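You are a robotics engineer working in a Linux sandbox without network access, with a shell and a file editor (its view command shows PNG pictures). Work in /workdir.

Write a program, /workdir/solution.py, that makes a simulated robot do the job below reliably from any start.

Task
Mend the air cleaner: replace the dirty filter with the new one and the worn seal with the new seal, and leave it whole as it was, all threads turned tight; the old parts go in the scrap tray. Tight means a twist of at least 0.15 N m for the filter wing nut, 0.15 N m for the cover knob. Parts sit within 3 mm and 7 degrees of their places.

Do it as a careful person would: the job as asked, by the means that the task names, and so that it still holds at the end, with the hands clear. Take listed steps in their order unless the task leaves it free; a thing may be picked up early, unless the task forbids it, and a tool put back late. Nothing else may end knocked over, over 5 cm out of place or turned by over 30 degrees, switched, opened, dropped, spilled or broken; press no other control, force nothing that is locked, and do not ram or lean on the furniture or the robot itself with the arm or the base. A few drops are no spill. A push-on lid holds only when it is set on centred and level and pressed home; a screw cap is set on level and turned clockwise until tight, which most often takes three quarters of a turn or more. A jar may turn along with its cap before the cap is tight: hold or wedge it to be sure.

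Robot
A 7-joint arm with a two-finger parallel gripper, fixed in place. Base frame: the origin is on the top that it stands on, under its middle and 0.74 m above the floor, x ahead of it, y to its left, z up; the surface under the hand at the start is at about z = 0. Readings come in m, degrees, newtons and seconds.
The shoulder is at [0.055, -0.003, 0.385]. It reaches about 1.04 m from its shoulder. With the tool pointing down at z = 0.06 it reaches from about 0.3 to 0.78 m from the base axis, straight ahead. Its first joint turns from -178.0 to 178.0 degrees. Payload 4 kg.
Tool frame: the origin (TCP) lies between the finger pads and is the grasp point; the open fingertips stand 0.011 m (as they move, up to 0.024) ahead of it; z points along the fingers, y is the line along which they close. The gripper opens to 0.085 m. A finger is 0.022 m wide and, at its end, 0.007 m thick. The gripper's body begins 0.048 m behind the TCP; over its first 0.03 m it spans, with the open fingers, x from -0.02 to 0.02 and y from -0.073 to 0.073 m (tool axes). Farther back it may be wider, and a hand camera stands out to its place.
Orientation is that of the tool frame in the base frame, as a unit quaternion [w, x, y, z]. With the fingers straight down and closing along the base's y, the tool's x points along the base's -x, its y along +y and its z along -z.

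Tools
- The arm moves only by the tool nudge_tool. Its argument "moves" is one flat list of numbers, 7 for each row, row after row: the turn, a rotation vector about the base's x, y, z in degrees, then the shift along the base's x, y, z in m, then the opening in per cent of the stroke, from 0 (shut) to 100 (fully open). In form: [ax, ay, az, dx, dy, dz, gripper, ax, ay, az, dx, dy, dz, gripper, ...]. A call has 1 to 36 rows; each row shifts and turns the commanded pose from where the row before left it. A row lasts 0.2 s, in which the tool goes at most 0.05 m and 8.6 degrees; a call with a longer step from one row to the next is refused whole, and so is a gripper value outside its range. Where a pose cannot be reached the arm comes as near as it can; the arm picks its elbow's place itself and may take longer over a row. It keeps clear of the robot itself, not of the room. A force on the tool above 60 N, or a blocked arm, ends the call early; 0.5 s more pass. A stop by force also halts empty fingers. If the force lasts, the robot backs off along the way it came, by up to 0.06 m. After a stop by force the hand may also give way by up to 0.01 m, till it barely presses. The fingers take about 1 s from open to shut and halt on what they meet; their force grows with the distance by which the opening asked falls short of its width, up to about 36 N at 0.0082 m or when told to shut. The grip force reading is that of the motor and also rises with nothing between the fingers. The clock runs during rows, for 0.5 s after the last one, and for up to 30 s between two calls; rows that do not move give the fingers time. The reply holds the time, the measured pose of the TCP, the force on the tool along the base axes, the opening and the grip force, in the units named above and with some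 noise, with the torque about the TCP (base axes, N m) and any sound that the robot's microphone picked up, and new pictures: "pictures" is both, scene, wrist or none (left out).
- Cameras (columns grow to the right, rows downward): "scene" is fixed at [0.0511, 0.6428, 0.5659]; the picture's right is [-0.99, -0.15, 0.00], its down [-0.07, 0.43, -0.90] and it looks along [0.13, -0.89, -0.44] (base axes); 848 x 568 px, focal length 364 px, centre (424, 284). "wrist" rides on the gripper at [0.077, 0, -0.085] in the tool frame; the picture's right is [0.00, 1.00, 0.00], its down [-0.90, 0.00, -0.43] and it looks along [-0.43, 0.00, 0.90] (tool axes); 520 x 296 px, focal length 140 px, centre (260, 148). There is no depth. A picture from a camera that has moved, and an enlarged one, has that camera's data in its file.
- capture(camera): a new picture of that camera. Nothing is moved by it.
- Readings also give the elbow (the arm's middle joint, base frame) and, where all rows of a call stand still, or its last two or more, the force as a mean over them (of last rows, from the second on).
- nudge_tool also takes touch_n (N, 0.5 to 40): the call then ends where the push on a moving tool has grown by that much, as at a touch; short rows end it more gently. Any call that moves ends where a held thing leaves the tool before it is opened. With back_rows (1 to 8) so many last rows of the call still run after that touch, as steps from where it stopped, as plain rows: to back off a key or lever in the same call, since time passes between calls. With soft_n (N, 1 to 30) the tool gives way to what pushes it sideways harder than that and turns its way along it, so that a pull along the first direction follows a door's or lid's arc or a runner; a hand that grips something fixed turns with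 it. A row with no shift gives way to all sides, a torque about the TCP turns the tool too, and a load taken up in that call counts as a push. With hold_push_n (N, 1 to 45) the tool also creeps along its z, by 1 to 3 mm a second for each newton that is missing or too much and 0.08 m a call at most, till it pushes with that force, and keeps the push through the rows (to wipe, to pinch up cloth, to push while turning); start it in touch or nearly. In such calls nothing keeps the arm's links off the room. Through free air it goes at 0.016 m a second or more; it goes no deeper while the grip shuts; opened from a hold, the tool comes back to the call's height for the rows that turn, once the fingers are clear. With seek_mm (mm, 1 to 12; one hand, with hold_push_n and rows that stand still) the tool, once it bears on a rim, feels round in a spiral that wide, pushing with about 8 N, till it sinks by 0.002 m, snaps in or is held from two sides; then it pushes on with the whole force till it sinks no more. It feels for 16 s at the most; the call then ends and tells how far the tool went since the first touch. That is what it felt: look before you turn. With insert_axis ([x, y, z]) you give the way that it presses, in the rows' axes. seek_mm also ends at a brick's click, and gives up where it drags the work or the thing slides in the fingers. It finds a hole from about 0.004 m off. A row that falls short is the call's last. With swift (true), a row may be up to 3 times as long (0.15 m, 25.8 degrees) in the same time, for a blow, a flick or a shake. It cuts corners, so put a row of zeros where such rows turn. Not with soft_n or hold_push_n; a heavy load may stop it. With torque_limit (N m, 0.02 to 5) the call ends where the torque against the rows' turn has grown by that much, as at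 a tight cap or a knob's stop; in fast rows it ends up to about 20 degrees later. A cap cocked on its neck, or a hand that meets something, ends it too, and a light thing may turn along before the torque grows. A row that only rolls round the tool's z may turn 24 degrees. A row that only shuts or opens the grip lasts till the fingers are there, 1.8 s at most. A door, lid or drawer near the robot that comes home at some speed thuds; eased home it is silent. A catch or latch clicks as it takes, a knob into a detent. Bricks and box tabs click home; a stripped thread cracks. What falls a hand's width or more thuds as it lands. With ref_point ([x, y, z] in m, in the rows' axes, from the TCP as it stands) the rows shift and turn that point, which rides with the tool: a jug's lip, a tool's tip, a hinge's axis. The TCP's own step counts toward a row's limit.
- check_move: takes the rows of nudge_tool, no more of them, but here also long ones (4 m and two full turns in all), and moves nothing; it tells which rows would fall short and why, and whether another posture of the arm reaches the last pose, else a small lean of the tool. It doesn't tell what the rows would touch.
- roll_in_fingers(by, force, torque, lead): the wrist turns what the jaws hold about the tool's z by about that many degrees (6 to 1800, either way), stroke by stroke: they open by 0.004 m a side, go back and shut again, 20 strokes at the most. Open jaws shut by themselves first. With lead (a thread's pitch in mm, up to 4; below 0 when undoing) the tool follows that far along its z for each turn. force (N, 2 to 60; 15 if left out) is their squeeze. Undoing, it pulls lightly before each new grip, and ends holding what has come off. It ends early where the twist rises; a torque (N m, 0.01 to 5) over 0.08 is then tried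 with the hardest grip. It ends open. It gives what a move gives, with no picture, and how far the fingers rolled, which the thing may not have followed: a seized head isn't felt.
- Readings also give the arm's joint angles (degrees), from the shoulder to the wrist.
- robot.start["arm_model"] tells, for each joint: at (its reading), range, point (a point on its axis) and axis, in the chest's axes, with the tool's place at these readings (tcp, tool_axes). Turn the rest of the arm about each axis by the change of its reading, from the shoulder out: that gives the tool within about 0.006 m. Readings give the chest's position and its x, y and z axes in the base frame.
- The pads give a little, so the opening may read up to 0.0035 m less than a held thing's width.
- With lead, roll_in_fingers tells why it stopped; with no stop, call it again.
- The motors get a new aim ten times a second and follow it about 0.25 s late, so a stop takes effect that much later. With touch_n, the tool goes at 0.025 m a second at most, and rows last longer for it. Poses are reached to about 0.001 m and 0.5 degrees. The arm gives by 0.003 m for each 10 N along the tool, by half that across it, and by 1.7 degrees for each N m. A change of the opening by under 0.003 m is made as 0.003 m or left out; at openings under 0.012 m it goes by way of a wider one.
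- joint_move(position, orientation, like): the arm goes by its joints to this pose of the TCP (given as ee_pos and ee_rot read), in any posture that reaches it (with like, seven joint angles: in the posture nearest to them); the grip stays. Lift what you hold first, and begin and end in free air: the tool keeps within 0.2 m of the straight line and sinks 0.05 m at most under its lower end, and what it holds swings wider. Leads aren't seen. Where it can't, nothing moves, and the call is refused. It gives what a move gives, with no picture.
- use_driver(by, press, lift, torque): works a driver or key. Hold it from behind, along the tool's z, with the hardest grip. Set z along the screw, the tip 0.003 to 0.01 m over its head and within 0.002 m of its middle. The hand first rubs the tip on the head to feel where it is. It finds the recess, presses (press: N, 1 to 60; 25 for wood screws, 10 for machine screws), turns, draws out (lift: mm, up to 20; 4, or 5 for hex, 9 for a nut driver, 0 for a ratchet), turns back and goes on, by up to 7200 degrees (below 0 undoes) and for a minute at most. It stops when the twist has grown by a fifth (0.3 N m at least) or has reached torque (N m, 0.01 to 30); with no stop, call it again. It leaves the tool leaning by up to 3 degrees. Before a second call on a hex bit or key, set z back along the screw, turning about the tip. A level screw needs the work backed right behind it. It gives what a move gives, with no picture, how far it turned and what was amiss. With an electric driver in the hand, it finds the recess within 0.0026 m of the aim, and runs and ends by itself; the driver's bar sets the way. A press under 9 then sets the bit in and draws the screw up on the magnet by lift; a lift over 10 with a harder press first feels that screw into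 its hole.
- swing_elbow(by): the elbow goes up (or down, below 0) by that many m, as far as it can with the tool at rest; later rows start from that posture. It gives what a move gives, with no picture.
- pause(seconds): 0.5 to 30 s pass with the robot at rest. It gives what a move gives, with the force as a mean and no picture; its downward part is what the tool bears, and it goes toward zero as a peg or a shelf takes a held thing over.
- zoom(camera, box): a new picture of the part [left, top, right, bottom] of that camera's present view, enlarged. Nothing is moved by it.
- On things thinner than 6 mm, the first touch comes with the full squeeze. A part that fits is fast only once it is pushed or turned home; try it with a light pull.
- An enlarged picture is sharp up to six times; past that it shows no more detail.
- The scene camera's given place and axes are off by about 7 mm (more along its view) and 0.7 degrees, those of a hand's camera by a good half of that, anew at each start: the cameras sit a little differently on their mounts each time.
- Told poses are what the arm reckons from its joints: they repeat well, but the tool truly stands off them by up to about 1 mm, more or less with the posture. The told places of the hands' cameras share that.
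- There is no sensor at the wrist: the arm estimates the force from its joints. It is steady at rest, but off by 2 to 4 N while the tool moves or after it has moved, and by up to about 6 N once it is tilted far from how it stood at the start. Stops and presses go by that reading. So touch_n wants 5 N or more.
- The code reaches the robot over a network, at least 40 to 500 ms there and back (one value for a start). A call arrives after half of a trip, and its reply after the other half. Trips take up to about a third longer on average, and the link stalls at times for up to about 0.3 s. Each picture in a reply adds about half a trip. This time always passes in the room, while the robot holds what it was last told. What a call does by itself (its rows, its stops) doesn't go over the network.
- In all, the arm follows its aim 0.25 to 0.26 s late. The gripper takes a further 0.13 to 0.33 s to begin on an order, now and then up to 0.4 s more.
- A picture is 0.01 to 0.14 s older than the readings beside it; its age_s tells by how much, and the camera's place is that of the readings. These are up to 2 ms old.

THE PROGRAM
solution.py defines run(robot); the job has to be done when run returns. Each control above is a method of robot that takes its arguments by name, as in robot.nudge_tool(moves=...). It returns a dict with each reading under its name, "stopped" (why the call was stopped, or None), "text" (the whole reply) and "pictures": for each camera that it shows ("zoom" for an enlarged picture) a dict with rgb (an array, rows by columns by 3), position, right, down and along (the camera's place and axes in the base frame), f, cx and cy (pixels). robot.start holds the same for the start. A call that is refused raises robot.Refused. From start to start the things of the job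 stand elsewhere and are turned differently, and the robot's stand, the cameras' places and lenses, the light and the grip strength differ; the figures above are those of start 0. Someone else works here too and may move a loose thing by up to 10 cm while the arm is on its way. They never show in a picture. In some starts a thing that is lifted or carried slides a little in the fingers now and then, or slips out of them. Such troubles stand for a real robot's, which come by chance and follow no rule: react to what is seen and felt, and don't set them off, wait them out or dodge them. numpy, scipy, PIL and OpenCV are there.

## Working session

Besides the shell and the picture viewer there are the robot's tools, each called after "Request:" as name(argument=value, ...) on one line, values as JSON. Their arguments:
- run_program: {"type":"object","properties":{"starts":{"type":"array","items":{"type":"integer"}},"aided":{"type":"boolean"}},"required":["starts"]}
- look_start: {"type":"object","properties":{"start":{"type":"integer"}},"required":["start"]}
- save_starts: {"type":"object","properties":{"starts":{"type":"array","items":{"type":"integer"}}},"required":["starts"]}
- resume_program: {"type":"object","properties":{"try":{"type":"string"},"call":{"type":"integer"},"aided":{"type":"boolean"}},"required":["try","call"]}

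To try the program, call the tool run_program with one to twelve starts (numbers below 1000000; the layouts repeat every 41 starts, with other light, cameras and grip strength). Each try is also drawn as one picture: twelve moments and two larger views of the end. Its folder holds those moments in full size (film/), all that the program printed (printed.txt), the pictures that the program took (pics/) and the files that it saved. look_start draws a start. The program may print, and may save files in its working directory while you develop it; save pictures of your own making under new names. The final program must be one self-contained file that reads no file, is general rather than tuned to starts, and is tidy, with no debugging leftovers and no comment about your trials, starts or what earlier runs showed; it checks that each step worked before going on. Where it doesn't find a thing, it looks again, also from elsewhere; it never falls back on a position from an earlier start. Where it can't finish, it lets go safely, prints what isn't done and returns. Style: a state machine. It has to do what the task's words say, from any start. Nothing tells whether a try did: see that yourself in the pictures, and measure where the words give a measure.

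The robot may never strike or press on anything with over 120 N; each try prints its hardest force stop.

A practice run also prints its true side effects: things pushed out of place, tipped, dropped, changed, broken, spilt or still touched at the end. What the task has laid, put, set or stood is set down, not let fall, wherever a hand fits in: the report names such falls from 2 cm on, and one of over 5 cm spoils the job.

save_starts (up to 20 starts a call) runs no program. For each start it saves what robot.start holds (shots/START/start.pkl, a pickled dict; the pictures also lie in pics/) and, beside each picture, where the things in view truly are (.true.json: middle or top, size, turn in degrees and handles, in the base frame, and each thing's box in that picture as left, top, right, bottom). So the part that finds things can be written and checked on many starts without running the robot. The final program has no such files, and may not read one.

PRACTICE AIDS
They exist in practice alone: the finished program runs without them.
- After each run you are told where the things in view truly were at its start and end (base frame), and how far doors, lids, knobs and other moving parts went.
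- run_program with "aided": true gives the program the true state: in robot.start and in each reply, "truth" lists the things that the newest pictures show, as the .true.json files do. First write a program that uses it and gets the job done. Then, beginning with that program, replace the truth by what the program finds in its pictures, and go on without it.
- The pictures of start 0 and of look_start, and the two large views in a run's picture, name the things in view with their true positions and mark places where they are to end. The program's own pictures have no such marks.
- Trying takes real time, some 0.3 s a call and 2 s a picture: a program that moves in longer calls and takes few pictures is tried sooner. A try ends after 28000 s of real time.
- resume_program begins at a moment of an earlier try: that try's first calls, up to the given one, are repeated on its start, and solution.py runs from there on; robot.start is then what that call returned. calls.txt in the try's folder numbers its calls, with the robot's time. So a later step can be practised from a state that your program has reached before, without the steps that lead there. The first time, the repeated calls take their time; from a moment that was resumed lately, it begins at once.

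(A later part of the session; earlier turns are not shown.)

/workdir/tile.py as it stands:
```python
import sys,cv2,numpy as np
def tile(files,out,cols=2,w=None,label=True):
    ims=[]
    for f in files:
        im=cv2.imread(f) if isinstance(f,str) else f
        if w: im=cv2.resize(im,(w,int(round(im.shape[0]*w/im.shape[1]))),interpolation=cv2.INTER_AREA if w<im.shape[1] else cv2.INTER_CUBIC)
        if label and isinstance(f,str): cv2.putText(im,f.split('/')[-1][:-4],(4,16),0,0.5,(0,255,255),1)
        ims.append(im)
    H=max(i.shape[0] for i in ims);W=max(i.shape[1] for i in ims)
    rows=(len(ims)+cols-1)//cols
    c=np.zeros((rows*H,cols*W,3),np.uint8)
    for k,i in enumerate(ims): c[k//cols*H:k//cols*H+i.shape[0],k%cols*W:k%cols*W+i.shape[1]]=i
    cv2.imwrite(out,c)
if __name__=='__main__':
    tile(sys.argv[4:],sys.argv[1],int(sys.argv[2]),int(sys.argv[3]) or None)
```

```bash
cd /workdir && cat dev/lib1.py && cat dev/t_sur.py && cat dev/lay.py && cat dev/vis1.py && cat layouts.txt | head -60
```

```text
import numpy as np, math, time, pickle
from scipy.spatial.transform import Rotation
np.set_printoptions(precision=4,suppress=True,linewidth=200)
SHOULDER=np.array([0.06,0,0.385]); UPPER,FORE,HAND=0.4208,0.3143,0.3095
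def rz(a): return Rotation.from_euler('z',a,degrees=True).as_matrix()
def ry(a): return Rotation.from_euler('y',a,degrees=True).as_matrix()
def frame(yaw,lean=0): return rz(yaw)@ry(-lean)@np.diag([1.,-1,-1])
def polar(az,r,z): return np.array([0.06+r*math.cos(math.radians(az)),r*math.sin(math.radians(az)),z])
def azim(p): return math.degrees(math.atan2(p[1],p[0]-0.06))
def ik(p,R):
    w=p-HAND*R[:,2]-SHOULDER; rho=math.hypot(w[0],w[1]); d=np.linalg.norm(w)
    j4=math.acos(np.clip((d*d-UPPER**2-FORE**2)/(2*UPPER*FORE),-1,1))
    j2=math.atan2(rho,w[2])-math.atan2(FORE*math.sin(j4),UPPER+FORE*math.cos(j4))
    j1=math.degrees(math.atan2(w[1],w[0])); j2,j4=math.degrees(j2),math.degrees(j4)
    a,b,c=Rotation.from_matrix((rz(j1)@ry(j2+j4)).T@R@rz(180)).as_euler('ZYZ',degrees=True)
    return [j1,j2,0,j4,-a,b,-c]
class A:
    def __init__(s,r): s.r=r; s.last=r.start; s.g=100
    @property
    def p(s): return np.array(s.last['ee_pos'])
    @property
    def R(s):
        w,x,y,z=s.last['ee_rot']; return Rotation.from_quat([x,y,z,w]).as_matrix()
    def go(s,p,R,step=0.04,astep=8,still=0,**k):
        d=p-s.p; rv=Rotation.from_matrix(R@s.R.T).as_rotvec(degrees=True)
        n=max(1,int(np.ceil(max(np.linalg.norm(d)/step,np.linalg.norm(rv)/astep))))
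        rows=[[*(rv/n),*(d/n),s.g]]*n+[[0]*6+[s.g]]*still
        s.last=s.r.nudge_tool(moves=[float(v) for row in rows for v in row],**k)
        0 and print('go t%.1f err'%s.last['time'],(s.p-p)*1000,Rotation.from_matrix(s.R@R.T).as_rotvec(degrees=True).round(2),s.last['joint angles'],s.last['stopped'],[k for k in s.last if 'reach' in k])
        return s.last
    def jm(s,p,R):
        q=Rotation.from_matrix(R).as_quat(); like=ik(p,R)
        s.last=s.r.joint_move(position=[float(v) for v in p],orientation=[float(v) for v in (q[3],*q[:3])],like=[float(v) for v in like])
        0 and print('jm t%.1f err'%s.last['time'],(s.p-p)*1000,np.round(like),s.last['joint angles'])
    def zoom(s,X,half):
        R=s.R; d=X-(s.p+R@[0.077,0,-0.085]); z=d@R@[-.43,0,.903]
        u=260+139.6*(d@R[:,1])/z; v=148+139.6*(d@R@[-.903,0,-.43])/z; h=half*139.6/z
        return s.r.zoom(camera='wrist',box=[int(max(0,u-h*520/296)),int(max(0,v-h)),int(min(520,u+h*520/296)),int(min(296,v+h))])['pictures']['zoom']
import sys,time,pickle,glob; sys.path.insert(0,'dev')
from vis1 import *
import lay
exec(''.join(open(f'src/{n}.py').read() for n in ('a_base','b_parts','c_vision')))
ims=[]
for f in sorted(glob.glob('runs/01[69]*/data.pkl')):
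    data=pickle.load(open(f,'rb')); n=int(f.split('start')[1].split('/')[0]); T=lay.load(n%41); t0=time.time()
    P=[z for _,_,z in data['cal']]; P=[P[i] for i in ((0,2,6,8) if len(P)>6 else (0,2,3,4))]
    V=[View(s['wrist'],np.zeros(6),.085) for s in data['survey']]; SV=View(data['start']['scene'])
    g=Grid((.25,0),(.9,1.05),.005)
    spot,sc=g.best(agreed([colour_match(v,COVER,g,.03) for v in (V[0],SV)])); txt='%d cover1 %.0f %.2f'%(n,apart(spot,data['c'])*1e3,sc)
    spot,sc=g.best(agreed([colour_match(v,COVER,g,.03) for v in V])); txt+=' cover %.0f %.2f'%(apart(spot,data['c'])*1e3,sc)
    mount,c,sure=calibrate_mount([View(p,np.zeros(6),.085) for p in P],at_height(spot,.03)); txt+=' cal %.1f %.2f'%(apart(c,data['c'])*1e3,sure)
    for v in V: v.remount(mount)
    for part in (NEW_SEAL,NEW_FILTER):
        S=agreed([colour_match(v,part,g,0) for v in V+[SV]]); spot,sc=g.best(S); tr=T[part.name]['centre']
        _,s2=g.best(np.where(g.distance(tr)>.04,S,-1)); txt+=' | %s %.0f %.2f 2nd %.2f'%(part.name,apart(spot,tr)*1e3,sc,s2)
    g2=Grid((.25,0),(.9,1.05),.008); pose,sc=tray_match(V,g2,g2.distance(c)<.09); t=T['scrap tray']; tr=t.get('centre',t.get('top'))
    _,s2=tray_match(V,g2,(g2.distance(c)<.09)|(g2.distance(tr)<.1))
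    txt+=' | tray %.0f %.0f %.2f 2nd %.2f'%(apart(pose.p,tr)*1e3,wrap(pose.yaw-t['yaw'],180),sc,s2)
    print(txt,'%.1fs'%(time.time()-t0))
    pix=[v.project(g2.points()) for v in V]; val=sum(sample(v.clear,u) for v,u in zip(V,pix)); b=[sample(v.bench_top(),u) for v,u in zip(V,pix)]
    im=np.dstack([np.max(b,0),sum(b)/np.maximum(val,.01),val<.5])[::-1]*255; im=im.astype(np.uint8).copy(); cv2.putText(im,str(n),(2,14),0,.5,(255,255,255)); ims.append(im)
tile(ims,'view/b.png',7)
import json,glob,numpy as np,cv2,pickle
import sys; sys.path.insert(0,"/workdir")
def load(i):
    T={}
    for j in (i,i+41):
        for f in glob.glob(f'/workdir/shots/{j}/pics/*.true.json'):
            for t in json.load(open(f))['things']:
                if t['name'] not in T or 'centre' in t: T[t['name']]=t
    return T
if __name__=='__main__':
    ims=[]
    for i in range(41):
        T=load(i); S=120; im=np.full((240,240,3),255,np.uint8)
        P=lambda p:(int(120+p[0]*S),int(120-p[1]*S))
        cv2.circle(im,P((0.06,0)),int(.72*S),(200,200,200)); cv2.circle(im,P((0.06,0)),int(.24*S),(200,200,200))
        cv2.rectangle(im,P((-.08,-.125)),P((.125,.21)),(0,0,0))
        for n,t in T.items():
            c=t.get('centre',t.get('top')); 
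            if c is None: continue
            col={'new seal':(0,160,0),'new filter':(0,128,255),'air cleaner base':(0,0,255),'scrap tray':(128,128,128),'air cleaner leaflet':(255,0,255)}.get(n,(255,0,0))
            if n in('air cleaner cover','cover knob'): continue
            b=cv2.boxPoints(((c[0]*1000,c[1]*1000),(t['size'][0]*1000,t['size'][1]*1000),t['yaw']))/1000
            cv2.polylines(im,[np.array([P(p) for p in b])],True,col,1,cv2.LINE_AA)
        cv2.putText(im,str(i),(2,14),0,.5,(0,0,0)); ims.append(im)
    from tile import tile
    tile(ims,'view/b.png',7)
import sys,json,cv2,numpy as np
sys.path.insert(0,'/workdir')
from tile import tile
np.set_printoptions(precision=4,suppress=True,linewidth=200)
def loadpic(f):
    j=json.load(open(f[:-4]+'.json')); j={k:(np.array(v) if isinstance(v,list) else v) for k,v in j.items()}; j['rgb']=cv2.imread(f)[...,::-1].copy(); return j
def draw(pic,uvs,scale=2,cols=((0,255,0),(255,255,0),(255,0,255),(0,255,255)),text=None,rad=12):
    im=cv2.resize(pic['rgb'][...,::-1],None,fx=scale,fy=scale,interpolation=cv2.INTER_CUBIC)
    for k,uv in enumerate(uvs):
        for u in np.reshape(uv,(-1,2)): cv2.circle(im,tuple(int(x) for x in np.clip((u*scale-.5)*16,-1e6,1e6)),rad,cols[k%len(cols)],-1,cv2.LINE_AA,4)
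    if text: cv2.putText(im,text,(3,14),0,.45,(0,255,255),1,cv2.LINE_AA)
    return im
M2=np.array([0.00484, 0.00554, 0.00975, -0.00152, 0.00081, 0.00785])
0 ee [0.2675, -0.426, 0.2664] [0.0, 0.0, 1.0, 0.0] cam [0.0511 0.6428 0.5659] 364.4 (568, 848, 3) 139.6 (296, 520, 3) sh [0.06, 0.0, -0.1283] [0.0, 0.0, 0.3847]
     air cleaner base [0.548, -0.338, 0.069] [0.16, 0.12, 0.137] -85.0 [0.0, 0.137]
     new seal [0.861, -0.509, 0.005] [0.046, 0.046, 0.01] -123.0 [0.0, 0.01]
     new filter [0.816, -0.404, 0.024] [0.058, 0.058, 0.048] -158.0 [0.0, 0.048]
     air cleaner cover [0.548, -0.338, 0.079] [0.099, 0.099, 0.098] -85.0 [0.03, 0.128]
     cover knob [0.548, -0.338, 0.139] [0.03, 0.03, 0.023] -85.0 [0.128, 0.151]
     scrap tray [0.396, -0.085, 0.015] [0.19, 0.14, 0.03] -45.0 [0.0, 0.03]
1 ee [0.4965, -0.221, 0.324] [0.0, 0.0, 1.0, 0.0] cam [ 0.0509 -0.6461  0.7224] 388.7 (568, 848, 3) 139.6 (296, 520, 3) sh [0.06, 0.0, -0.1283] [0.0001, 0.0002, 0.3848]
     air cleaner base [0.221, -0.435, 0.069] [0.16, 0.12, 0.137] -58.0 [0.0, 0.137]
     new seal [0.338, -0.714, 0.005] [0.046, 0.046, 0.01] -31.0 [0.0, 0.01]
     new filter [0.206, -0.607, 0.024] [0.058, 0.058, 0.048] -58.0 [0.0, 0.048]
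     air cleaner cover [0.221, -0.435, 0.079] [0.099, 0.099, 0.098] -58.0 [0.03, 0.128]
     cover knob [0.221, -0.435, 0.139] [0.03, 0.03, 0.023] -58.0 [0.128, 0.151]
     air cleaner leaflet [0.5, -0.52, 0.133] [0.42, 0.193, 0.265] -94.0 [0.0, 0.265]
     scrap tray [0.22, -0.19, 0.015] [0.19, 0.14, 0.03] -90.0 [0.0, 0.03]
2 ee [0.2855, -0.3606, 0.3556] [0.0, 0.0, 1.0, 0.0] cam [ 0.402  -0.4958  0.7227] 375.6 (568, 848, 3) 139.6 (296, 520, 3) sh [0.06, 0.0, -0.1283] [0.0002, -0.0001, 0.3847]
     air cleaner base [0.502, -0.225, 0.069] [0.16, 0.12, 0.137] -67.0 [0.0, 0.137]
     new seal [0.677, -0.317, 0.005] [0.046, 0.046, 0.01] -108.0 [0.0, 0.01]
     new filter [0.561, -0.43, 0.024] [0.058, 0.058, 0.048] -93.0 [0.0, 0.048]
     air cleaner cover [0.502, -0.225, 0.079] [0.099, 0.099, 0.098] -67.0 [0.03, 0.128]
     cover knob [0.502, -0.225, 0.139] [0.03, 0.03, 0.023] -67.0 [0.128, 0.151]
3 ee [-0.1781, 0.424, 0.3103] [0.0, 0.0, 1.0, 0.0] cam [0.0477 0.6456 0.5631] 284.2 (568, 848, 3) 139.6 (296, 520, 3) sh [0.06, 0.0, -0.1283] [-0.0002, 0.0001, 0.3847]
     air cleaner base [0.133, 0.45, 0.069] [0.16, 0.12, 0.137] 68.0 [0.0, 0.137]
     new seal [0.262, 0.546, 0.005] [0.046, 0.046, 0.01] 151.0 [0.0, 0.01]
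     new filter [0.367, 0.345, 0.024] [0.058, 0.058, 0.048] -76.0 [0.0, 0.048]
     air cleaner cover [0.133, 0.45, 0.079] [0.099, 0.099, 0.098] 68.0 [0.03, 0.128]
     cover knob [0.133, 0.45, 0.139] [0.03, 0.03, 0.023] 68.0 [0.128, 0.151]
     scrap tray [0.014, 0.255, 0.015] [0.19, 0.14, 0.03] 45.0 [0.0, 0.03]
     air cleaner leaflet [0.062, 0.709, 0.133] [0.42, 0.193, 0.265] 35.0 [0.0, 0.265]
     oil bottle [-0.534, 0.272, 0.109] [0.1, 0.058, 0.218] 33.0 [0.0, 0.218]
4 ee [0.1483, -0.4349, 0.3296] [0.0, 0.0, 1.0, 0.0] cam [0.0549 0.4945 0.5659] 316.3 (568, 848, 3) 139.6 (296, 520, 3) sh [0.06, 0.0, -0.1283] [-0.0001, 0.0001, 0.3849]
     air cleaner base [0.444, -0.382, 0.069] [0.16, 0.12, 0.137] -59.0 [0.0, 0.137]
     new seal [0.772, -0.266, 0.005] [0.046, 0.046, 0.01] -94.0 [0.0, 0.01]
     new filter [0.681, -0.307, 0.024] [0.058, 0.058, 0.048] -34.0 [0.0, 0.048]
     air cleaner cover [0.444, -0.382, 0.079] [0.099, 0.099, 0.098] -59.0 [0.03, 0.128]
     cover knob [0.444, -0.382, 0.139] [0.03, 0.03, 0.023] -59.0 [0.128, 0.151]
5 ee [0.5094, -0.1403, 0.3244] [0.0, -0.001, 1.0, 0.001] cam [ 0.2208 -0.6439  0.564 ] 295.5 (568, 848, 3) 139.6 (296, 520, 3) sh [0.06, 0.0, -0.1283] [0.0, -0.0, 0.3847]
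     air cleaner base [0.544, -0.29, 0.069] [0.16, 0.12, 0.137] -39.0 [0.0, 0.137]
     new seal [0.444, -0.429, 0.005] [0.046, 0.046, 0.01] -160.0 [0.0, 0.01]
     new filter [0.585, -0.565, 0.024] [0.058, 0.058, 0.048] 162.0 [0.0, 0.048]
     air cleaner cover [0.544, -0.29, 0.079] [0.099, 0.099, 0.098] -39.0 [0.03, 0.128]
     cover knob [0.544, -0.29, 0.139] [0.03, 0.03, 0.023] -39.0 [0.128, 0.151]
     air cleaner leaflet [0.718, -0.111, 0.133] [0.42, 0.193, 0.265] -65.0 [0.0, 0.265]
     scrap tray [0.361, -0.12, 0.015] [0.19, 0.14, 0.03] -45.0 [0.0, 0.03]
6 ee [0.1781, -0.4284, 0.3011] [0.0, 0.0, 1.0, 0.0] cam [0.0507 0.4928 0.5659] 352.3 (568, 848, 3) 139.6 (296, 520, 3) sh [0.06, 0.0, -0.1283] [-0.0001, -0.0002, 0.3847]
     air cleaner base [0.464, -0.322, 0.069] [0.16, 0.12, 0.137] -28.0 [0.0, 0.137]
     new seal [0.86, -0.451, 0.005] [0.046, 0.046, 0.01] -123.0 [0.0, 0.01]
     new filter [0.639, -0.482, 0.024] [0.058, 0.058, 0.048] -158.0 [0.0, 0.048]
     air cleaner cover [0.464, -0.322, 0.079] [0.099, 0.099, 0.098] -28.0 [0.03, 0.128]
     cover knob [0.464, -0.322, 0.139] [0.03, 0.03, 0.023] -28.0 [0.128, 0.151]
7 ee [0.3651, -0.3423, 0.3271] [0.0, 0.0, 1.0, 0.0] cam [0.0534 0.494  0.7252] 343.6 (568, 848, 3) 139.6 (296, 520, 3) sh [0.06, 0.0, -0.1283] [0.0, -0.0, 0.3849]
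     air cleaner base [0.382, -0.326, 0.069] [0.16, 0.12, 0.137] 30.0 [0.0, 0.137]
     new seal [0.744, -0.432, 0.005] [0.046, 0.046, 0.01] -164.0 [0.0, 0.01]
     new filter [0.664, -0.375, 0.024] [0.058, 0.058, 0.048] -146.0 [0.0, 0.048]
     air cleaner cover [0.382, -0.326, 0.079] [0.099, 0.099, 0.098] 30.0 [0.03, 0.128]
     cover knob [0.382, -0.326, 0.139] [0.03, 0.03, 0.023] 30.0 [0.128, 0.151]
     scrap tray [0.396, -0.085, 0.015] [0.19, 0.14, 0.03] -45.0 [0.0, 0.03]
8 ee [0.1275, 0.4117, 0.2805] [0.0, 0.001, 1.0, 0.001] cam [0.3984 0.6464 0.5624] 284.2 (568, 848, 3) 139.6 (296, 520, 3) sh [0.06, 0.0, -0.1283] [-0.0, -0.0, 0.3847]
     air cleaner base [0.238, 0.59, 0.069] [0.16, 0.12, 0.137] -81.0 [0.0, 0.137]
     new seal [0.287, 0.262, 0.005] [0.046, 0.046, 0.01] -171.0 [0.0, 0.01]
```

```bash
cd /workdir && cat solution.py | tail -80; cat dev/t_fit.py; ls shots | head -50; ls runs/019_start2 runs/019_start2/film; cat dev/mk.sh; nproc
```

```text
import numpy as np, math, time, pickle
from scipy.spatial.transform import Rotation
np.set_printoptions(precision=4,suppress=True,linewidth=200)
SHOULDER=np.array([0.06,0,0.385]); UPPER,FORE,HAND=0.4208,0.3143,0.3095
def rz(a): return Rotation.from_euler('z',a,degrees=True).as_matrix()
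def ry(a): return Rotation.from_euler('y',a,degrees=True).as_matrix()
def frame(yaw,lean=0): return rz(yaw)@ry(-lean)@np.diag([1.,-1,-1])
def polar(az,r,z): return np.array([0.06+r*math.cos(math.radians(az)),r*math.sin(math.radians(az)),z])
def azim(p): return math.degrees(math.atan2(p[1],p[0]-0.06))
def ik(p,R):
    w=p-HAND*R[:,2]-SHOULDER; rho=math.hypot(w[0],w[1]); d=np.linalg.norm(w)
    j4=math.acos(np.clip((d*d-UPPER**2-FORE**2)/(2*UPPER*FORE),-1,1))
    j2=math.atan2(rho,w[2])-math.atan2(FORE*math.sin(j4),UPPER+FORE*math.cos(j4))
    j1=math.degrees(math.atan2(w[1],w[0])); j2,j4=math.degrees(j2),math.degrees(j4)
    a,b,c=Rotation.from_matrix((rz(j1)@ry(j2+j4)).T@R@rz(180)).as_euler('ZYZ',degrees=True)
    return [j1,j2,0,j4,-a,b,-c]
class A:
    def __init__(s,r): s.r=r; s.last=r.start; s.g=100
    @property
    def p(s): return np.array(s.last['ee_pos'])
    @property
    def R(s):
        w,x,y,z=s.last['ee_rot']; return Rotation.from_quat([x,y,z,w]).as_matrix()
    def go(s,p,R,step=0.04,astep=8,still=0,**k):
        d=p-s.p; rv=Rotation.from_matrix(R@s.R.T).as_rotvec(degrees=True)
        n=max(1,int(np.ceil(max(np.linalg.norm(d)/step,np.linalg.norm(rv)/astep))))
        rows=[[*(rv/n),*(d/n),s.g]]*n+[[0]*6+[s.g]]*still
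        s.last=s.r.nudge_tool(moves=[float(v) for row in rows for v in row],**k)
        0 and print('go t%.1f err'%s.last['time'],(s.p-p)*1000,Rotation.from_matrix(s.R@R.T).as_rotvec(degrees=True).round(2),s.last['joint angles'],s.last['stopped'],[k for k in s.last if 'reach' in k])
        return s.last
    def jm(s,p,R):
        q=Rotation.from_matrix(R).as_quat(); like=ik(p,R)
        s.last=s.r.joint_move(position=[float(v) for v in p],orientation=[float(v) for v in (q[3],*q[:3])],like=[float(v) for v in like])
        0 and print('jm t%.1f err'%s.last['time'],(s.p-p)*1000,np.round(like),s.last['joint angles'])
    def zoom(s,X,half):
        R=s.R; d=X-(s.p+R@[0.077,0,-0.085]); z=d@R@[-.43,0,.903]
        u=260+139.6*(d@R[:,1])/z; v=148+139.6*(d@R@[-.903,0,-.43])/z; h=half*139.6/z
        return s.r.zoom(camera='wrist',box=[int(max(0,u-h*520/296)),int(max(0,v-h)),int(min(520,u+h*520/296)),int(min(296,v+h))])['pictures']['zoom']
def run(robot):
    a=A(robot); p=a.p; p[2]=0.42; a.go(p,a.R)
    az=azim(p); n=16; rows=[]
    yaw=math.degrees(math.atan2(a.R[1,0],a.R[0,0])); rel=(yaw-az+180)%360-180
    a.go(p,frame(az+rel/2)); a.go(p,frame(az)); print(a.last['joint angles'])
    a.go(polar(70,.42,.42),frame(70)); a.last=robot.swing_elbow(by=0.3); print(a.last['joint angles'])
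    for r,z,lean in ((0.42,0.42,15),(0.42,0.3,0),(0.6,0.42,25),(0.6,0.15,0)):
      for sg in (1,-1):
        rows=[]; pp=a.p; RR=a.R
        way=[(polar(70,0.42+(r-.42)*k/4,0.42+(z-.42)*k/4),frame(70,lean*k/4)) for k in range(1,5)]+[(polar(70+sg*k*4,r,z),frame(70+sg*k*4,lean)) for k in range(1,16)]
        for q,Q in way:
            rows+=[*Rotation.from_matrix(Q@RR.T).as_rotvec(degrees=True),*(q-pp),100]; pp=q; RR=Q
        rep=robot.check_move(moves=[float(v) for v in rows])
        print(r,z,lean,sg,[str(v)[:100] for k,v in rep.items() if k not in('text','time','stopped','pictures','truth')])
    a.go(polar(70,.6,.5),frame(70+100,-60)); robot.capture(camera='wrist')
    a.go(polar(70,.6,.5),frame(70+100,80)); robot.capture(camera='wrist')
import sys,time,pickle,glob; sys.path.insert(0,'dev')
from vis1 import *
exec(''.join(open(f'src/{n}.py').read() for n in ('a_base','b_parts','c_vision')))
P='runs/013_start2/pics/%s_zoom.png'; Q='runs/007_start2/pics/%s_zoom.png'; R_='runs/011_start2/pics/%s_zoom.png'; S='runs/005_start2/pics/%s_zoom.png'
c=np.array([.502,-.226,0]); ims=[]
def out(pic,v,part,pose,txt):
    t=trace(v,part,pose,.001); im=draw(pic,[v.project(pose.apply(t[0]))],1.07,text=txt,rad=14)
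    m=cv2.resize(v.clear,im.shape[1::-1]); im[m<.5]//=2; im[m<.5]+=np.uint8([60,0,0]); ims.append(im); print(txt)
for f,part,near,w in ((P%179,NUT,[.365,-.275,0],.049),(Q%'029',KNOB,[.445,-.355,0],.085),(Q%'033',COVER,c+[.005,0,.03],.085),(P%197,WORN_SEAL,c+[0,.005,.03],.061),(P%197,PAN,c,.061),
    (P%183,DIRTY_FILTER,c+[0,0,.04],.085),(Q%'046',PAN,c,.085),(Q%'046',NUT,c+[0,0,.088],.085)):
    pic=loadpic(f); v=View(pic,M2,w); t=time.time(); pose,sure=measure_standing(v,part,np.array(near),.02)
    out(pic,v,part,pose,'%s %s yaw %.0f sure %.2f %.2fs'%(part.name,(pose.p*1e3).round(1),pose.yaw,sure,time.time()-t))
for f,part,w,tcp,lean in ((Q%'036',COVER,.039,.109,0),(P%243,NUT,.0187,.0255,0),(P%231,NEW_FILTER,.057,.056,0),(P%186,DIRTY_FILTER,.057,.056,0),(P%203,WORN_SEAL,.0454,.027,30)):
    pic=loadpic(f); v=View(pic,M2,w); e=Pose(np.array([-.003*(lean>0),0,tcp]),tool_axes(0,lean)).inverse(); t=time.time(); h,sure=measure_held(v,part,e); g=h.inverse()
    out(pic,v,part,v.hand@h,'%s %s axis %s sure %.2f %.2fs'%(part.name,((h.p-e.p)*1e3).round(1),np.degrees(np.cross(h.R[:,2],e.R[:,2])[1]).round(1),sure,time.time()-t))
tile(ims,'view/a.jpg',3)
0
1
10
11
12
13
14
15
16
17
18
19
2
20
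21
22
23
24
25
26
27
28
29
3
30
31
32
33
34
35
36
37
38
39
4
40
41
42
5
6
7
77
8
9
runs/019_start2:
calls.txt
data.pkl
film
film.png
pics
printed.txt
solution.py

runs/019_start2/film:
00_0s.png
01_8s.png
02_8s.png
03_12s.png
04_19s.png
05_19s.png
06_24s.png
07_24s.png
08_32s.png
09_38s.png
10_38s.png
11_40s.png
#!/bin/bash
cat /workdir/dev/xlib.py - > /workdir/solution.py
2
```

View /workdir/start0/pics/000_scene.png

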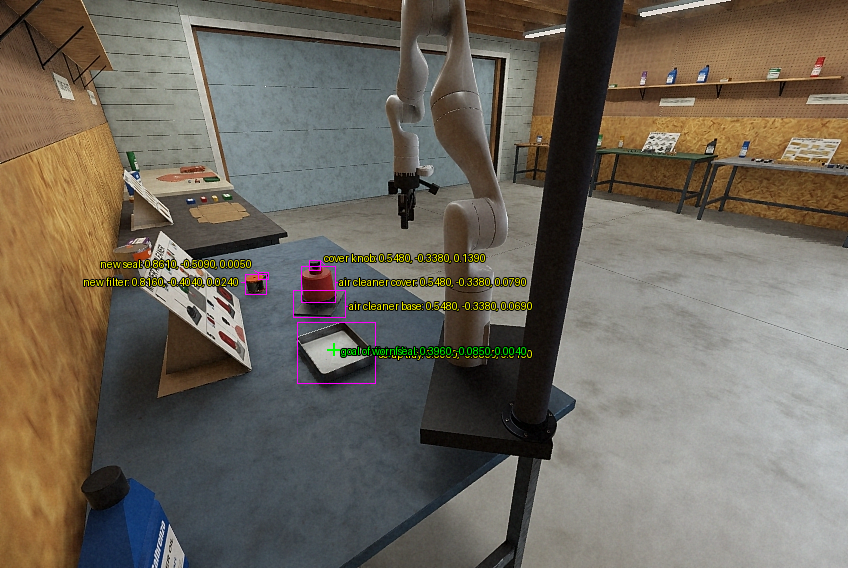

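```bash
cd /workdir && python dev/lay.py && python dev/t_fit.py && cat runs/013_start2/solution.py | tail -120
```

```text
wing nut [ 369.7 -270.7    0. ] yaw -50 sure 0.64 0.41s
knob [ 441.5 -360.8    0. ] yaw 3 sure 0.60 0.18s
cover [ 501.7 -226.1   30. ] yaw 0 sure 0.96 0.05s
worn seal [ 501.5 -226.1   30. ] yaw 6 sure 0.97 0.03s
base [ 501.5 -226.1    0. ] yaw 0 sure 0.97 0.06s
dirty filter [ 501.5 -225.9   40. ] yaw -8 sure 0.95 0.04s
base [ 500.8 -226.     0. ] yaw -0 sure 0.58 0.05s
wing nut [ 501.9 -226.6   88. ] yaw -67 sure 0.63 0.21s
cover [-0.2  0.1 -1.1] axis -0.2 sure 0.91 0.04s
wing nut [-1.5 -0.1  0.2] axis -0.6 sure 1.00 0.05s
new filter [-1.3  0.  -0.8] axis 0.6 sure 0.90 0.03s
dirty filter [-0.3 -0.  -0.1] axis 1.0 sure 0.88 0.03s
worn seal [-1.   0.1  0.2] axis 0.2 sure 0.73 0.05s
import numpy as np, math
from scipy.spatial.transform import Rotation as Rot
np.set_printoptions(precision=4,suppress=True,linewidth=200)
def proj(p,X):
    d=np.array(X)-p['position']; z=d@p['along']
    return np.array([p['cx']+p['f']*(d@p['right'])/z,p['cy']+p['f']*(d@p['down'])/z])
def down(yaw,tilt=0):
    """tool -x points along yaw; tilt>0 leans the fingers toward -x (away from camera)"""
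    R=np.array([[-1,0,0],[0,1,0],[0,0,-1.]])
    return Rot.from_euler('z',yaw,degrees=True).as_matrix()@Rot.from_euler('y',-tilt,degrees=True).as_matrix()@R
def tip(w): return 0.011+math.sqrt(0.0575**2-(0.037-(0.085-w)/2)**2)-0.044
class X:
    def __init__(s,robot):
        s.r=robot; s.last=robot.start; s.g=100; s.truth=robot.start.get('truth',[]); s.scene=None
        if 'scene' in robot.start.get('pictures',{}): s.scene=robot.start['pictures']['scene']
    def call(s,name,quiet=False,**k):
        r=getattr(s.r,name)(**k)
        if 'ee_pos' in r: s.last=r
        if 'truth' in r: s.truth=r['truth']
        if 'scene' in r.get('pictures',{}): s.scene=r['pictures']['scene']
        if not quiet and name not in('zoom','capture'):
            if 'ee_pos' in r:
                R=s.R; ex={a:b for a,b in r.items() if a not in ('text','time','ee_pos','ee_rot','force','mean force','torque','width','finger_force','joint angles','elbow','chest position','chest axes','truth','pictures') and not a.startswith(('joints allow','stopped in')) and b is not None}; ex={a:(b[:60] if isinstance(b,str) else b) for a,b in ex.items()}
                print('%s %s t%.1f p%s yaw%.1f z%s F%s T%s w%.4f ff%.0f j3,7 %d %d'%(name[:5],{a:b for a,b in k.items() if a not in('moves','pictures','position','orientation','like')} or '',r['time'],r['ee_pos'],np.degrees(np.arctan2(-R[0,1],R[1,1])),np.round(R[:2,2],3),r.get('mean force',r['force']),r['torque'][2],r['width'],r['finger_force'],r['joint angles'][2],r['joint angles'][6]),ex or '')
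            else: print(name,r['text'])
        return r
    @property
    def p(s): return np.array(s.last['ee_pos'])
    @property
    def R(s):
        w,x,y,z=s.last['ee_rot']; return Rot.from_quat([x,y,z,w]).as_matrix()
    def T(s,n):
        for t in s.truth:
            if t['name']==n: return t
    def show(s,*names):
        for t in s.truth:
            if not names or any(n in t['name'] for n in names): print('   T',t['name'],t.get('centre'),t['yaw'],t.get('tilt'),t.get('foot_top_z'),t['size'] if not names else '')
    def go(s,p=None,R=None,g=None,step=0.04,astep=8,still=0,**k):
        p=s.p if p is None else np.array(p,float); R=s.R if R is None else R
        if g is not None: s.g=g
        d=p-s.p; rv=Rot.from_matrix(R@s.R.T).as_rotvec(degrees=True)
        n=max(1,int(np.ceil(max(np.linalg.norm(d)/step,np.linalg.norm(rv)/astep))))
        rows=[[*(rv/n),*(d/n),s.g]]*n+[[0]*6+[s.g]]*still
        for i in range(0,len(rows),36):
            r=s.call('nudge_tool',moves=[float(v) for row in rows[i:i+36] for v in row],**k)
        return r
    def rel(s,d,**k): return s.go(s.p+np.array(d),**k)
    def grip(s,g,**k):
        s.g=g; return s.call('nudge_tool',moves=[0]*6+[g],**k)
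    def zoomat(s,cam,X,half):
        if cam=='scene':
            if s.scene is None: s.call('capture',camera='scene')
            p=s.scene; W,H=848,568
        else:
            R=s.R; p=dict(position=s.p+R@[0.077,0,-0.085],right=R@[0,1,0],down=R@[-.903,0,-.43],along=R@[-.43,0,.903],f=139.6,cx=260,cy=148); W,H=520,296
        u=proj(p,X); z=(np.array(X)-p['position'])@p['along']; h=half*p['f']/z
        box=[int(max(0,u[0]-h*W/H)),int(max(0,u[1]-h)),int(min(W,u[0]+h*W/H)),int(min(H,u[1]+h))]
        return s.call('zoom',camera=cam,box=box)['pictures']['zoom']
    def rows(s,rows,**k): return s.call('nudge_tool',moves=[float(v) for row in rows for v in row],**k)
    def roll(s,deg,step=22.5,**k):
        n=int(np.ceil(abs(deg)/step)); return s.rows([[0,0,deg/n,0,0,0,s.g]]*n,**k)
    def jm(s,p,R,like=None,**k):
        q=Rot.from_matrix(R).as_quat(); a=dict(position=[float(v) for v in p],orientation=[float(v) for v in (q[3],*q[:3])])
        if like is not None: a['like']=[float(v) for v in like]
        r=s.call('joint_move',**a,**k); print('     q',r['joint angles']); return r
def run(robot):
    x=X(robot); x.g=0
    c=np.array([0.501,-0.225,0]); Y=153
    def u(yaw): return -np.array([np.cos(np.radians(yaw)),np.sin(np.radians(yaw)),0])
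    def to(p,R,**k):
        x.go(p,R,quiet=True,**k); return x.go(p,R,step=0.01,still=1)
    def setdown(z):
        p=x.p; p[2]=z+0.006; x.go(p,step=0.03,quiet=True,still=1); x.rel([0,0,-0.012],step=0.002,touch_n=5)
    to([0.37,-0.27,0.2],down(Y)); setdown(0.026); x.grip(58); x.rel([0,0,0.07],pictures='wrist'); x.show('wing'); x.zoomat('wrist',[0.37,-0.27,0.01],0.03)
    x.rel([0,0,0.1],quiet=True)
    print('--filter')
    to(c+[0,0,0.19],down(Y),g=100); x.zoomat('wrist',c+[0,0,0.1],0.04)
    x.go(c+[0,0,0.096],step=0.015,still=1); x.grip(0); x.zoomat('wrist',c+[0,0,0.09],0.04)
    x.go(c+[0,0,0.21],step=0.005,touch_n=10,pictures='wrist'); x.show('dirty','base')
    to([0.333,-0.022,0.21],down(-135+270)); setdown(0.06); x.grip(100); x.rel([0,0,0.14],pictures='wrist'); x.show('dirty')
    print('--worn')
    R=down(Y,-30); o=-0.003*u(Y)
    to(c+o+[0,0,0.2],R,g=72); x.zoomat('wrist',c+[0,0,0.05],0.06); x.zoomat('scene',c+[0,0,0.05],0.06)
    x.go(c+o+[0,0,0.065],step=0.01,touch_n=8); x.go(c+o+[0,0,0.057],step=0.002,touch_n=6,pictures='wrist'); x.show('worn')
    x.grip(0); x.zoomat('wrist',c+[0,0,0.04],0.04); x.zoomat('scene',c+[0,0,0.08],0.1)
    x.rel([0,0,0.02],step=0.003,touch_n=20,pictures='wrist'); x.show('worn','base')
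    x.rel([0,0,0.11],step=0.01,touch_n=10,pictures='wrist'); x.show('worn','base')
    to([0.39,-0.08,0.19],R); setdown(0.031); x.grip(72); x.rel([0,0,0.15],pictures='wrist'); x.show('worn')
    print('--new seal')
    s=np.array([0.677,-0.317,0])
    to(s+o+[0,0,0.18],R,g=80); x.go(s+o+[0,0,0.027],step=0.02,still=1); x.grip(0,pictures='wrist'); x.show('new seal')
    x.rel([0,0,0.16],pictures='wrist'); t=x.T('new seal'); d=np.array(t['centre'])-x.p; print(d)
    to(c+[0,0,0.16]-d,R); x.zoomat('wrist',c+[0,0,0.15],0.04)
    x.go(c+[0,0,0.07]-d,step=0.01,touch_n=6); x.go(c+[0,0,0.03]-d,step=0.003,touch_n=6,pictures='wrist'); x.show('new seal','base')
    x.grip(72); x.rel([0,0,0.15],step=0.02,pictures='wrist'); x.show('new seal','base')
    print('--new filter')
    f=np.array([0.561,-0.43,0]); R=down(140)
    to(f+[0,0,0.2],R,g=100); x.go(f+[0,0,0.056],step=0.02,still=1); x.grip(0); x.zoomat('wrist',f+[0,0,0.048],0.04)
    x.rel([0,0,0.15],pictures='wrist'); t=x.T('new filter'); d=np.array(t['centre'])-x.p; print(d)
    to(c+[0,0,0.175]-d,R)
    x.go(c+[0,0,0.058]-d,step=0.004,touch_n=6,pictures='wrist'); x.show('new filter','base')
    x.grip(100); x.rel([0,0,0.1],step=0.02,pictures='wrist'); x.show('new filter','base')
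    print('--nut')
    x.go([0.37,-0.27,0.2],down(Y),g=58,pictures='wrist',quiet=True); t=x.T('filter wing nut'); n=np.array(t['centre']); n[2]=0
    yw=(t['yaw']-Y+90)%180-90+Y
    to(n+[0,0,0.06],down(yw)); x.go(n+[0,0,0.0255],step=0.01,still=1); x.grip(0); x.zoomat('wrist',n+[0,0,0.01],0.03)
    x.rel([0,0,0.15],quiet=True); x.go(c+[0,0,0.175],down(243),pictures='wrist');t=x.T('filter wing nut'); d=np.array(t['centre'])-x.p; print(d)
    to(c+[0,0,0.155]-d,down(243)); x.zoomat('wrist',c+[0,0,0.14],0.03)
    x.go(c+[0,0,0.095]-d,step=0.003,touch_n=6,pictures='wrist'); x.show('wing','base'); x.zoomat('wrist',c+[0,0,0.1],0.03)
```

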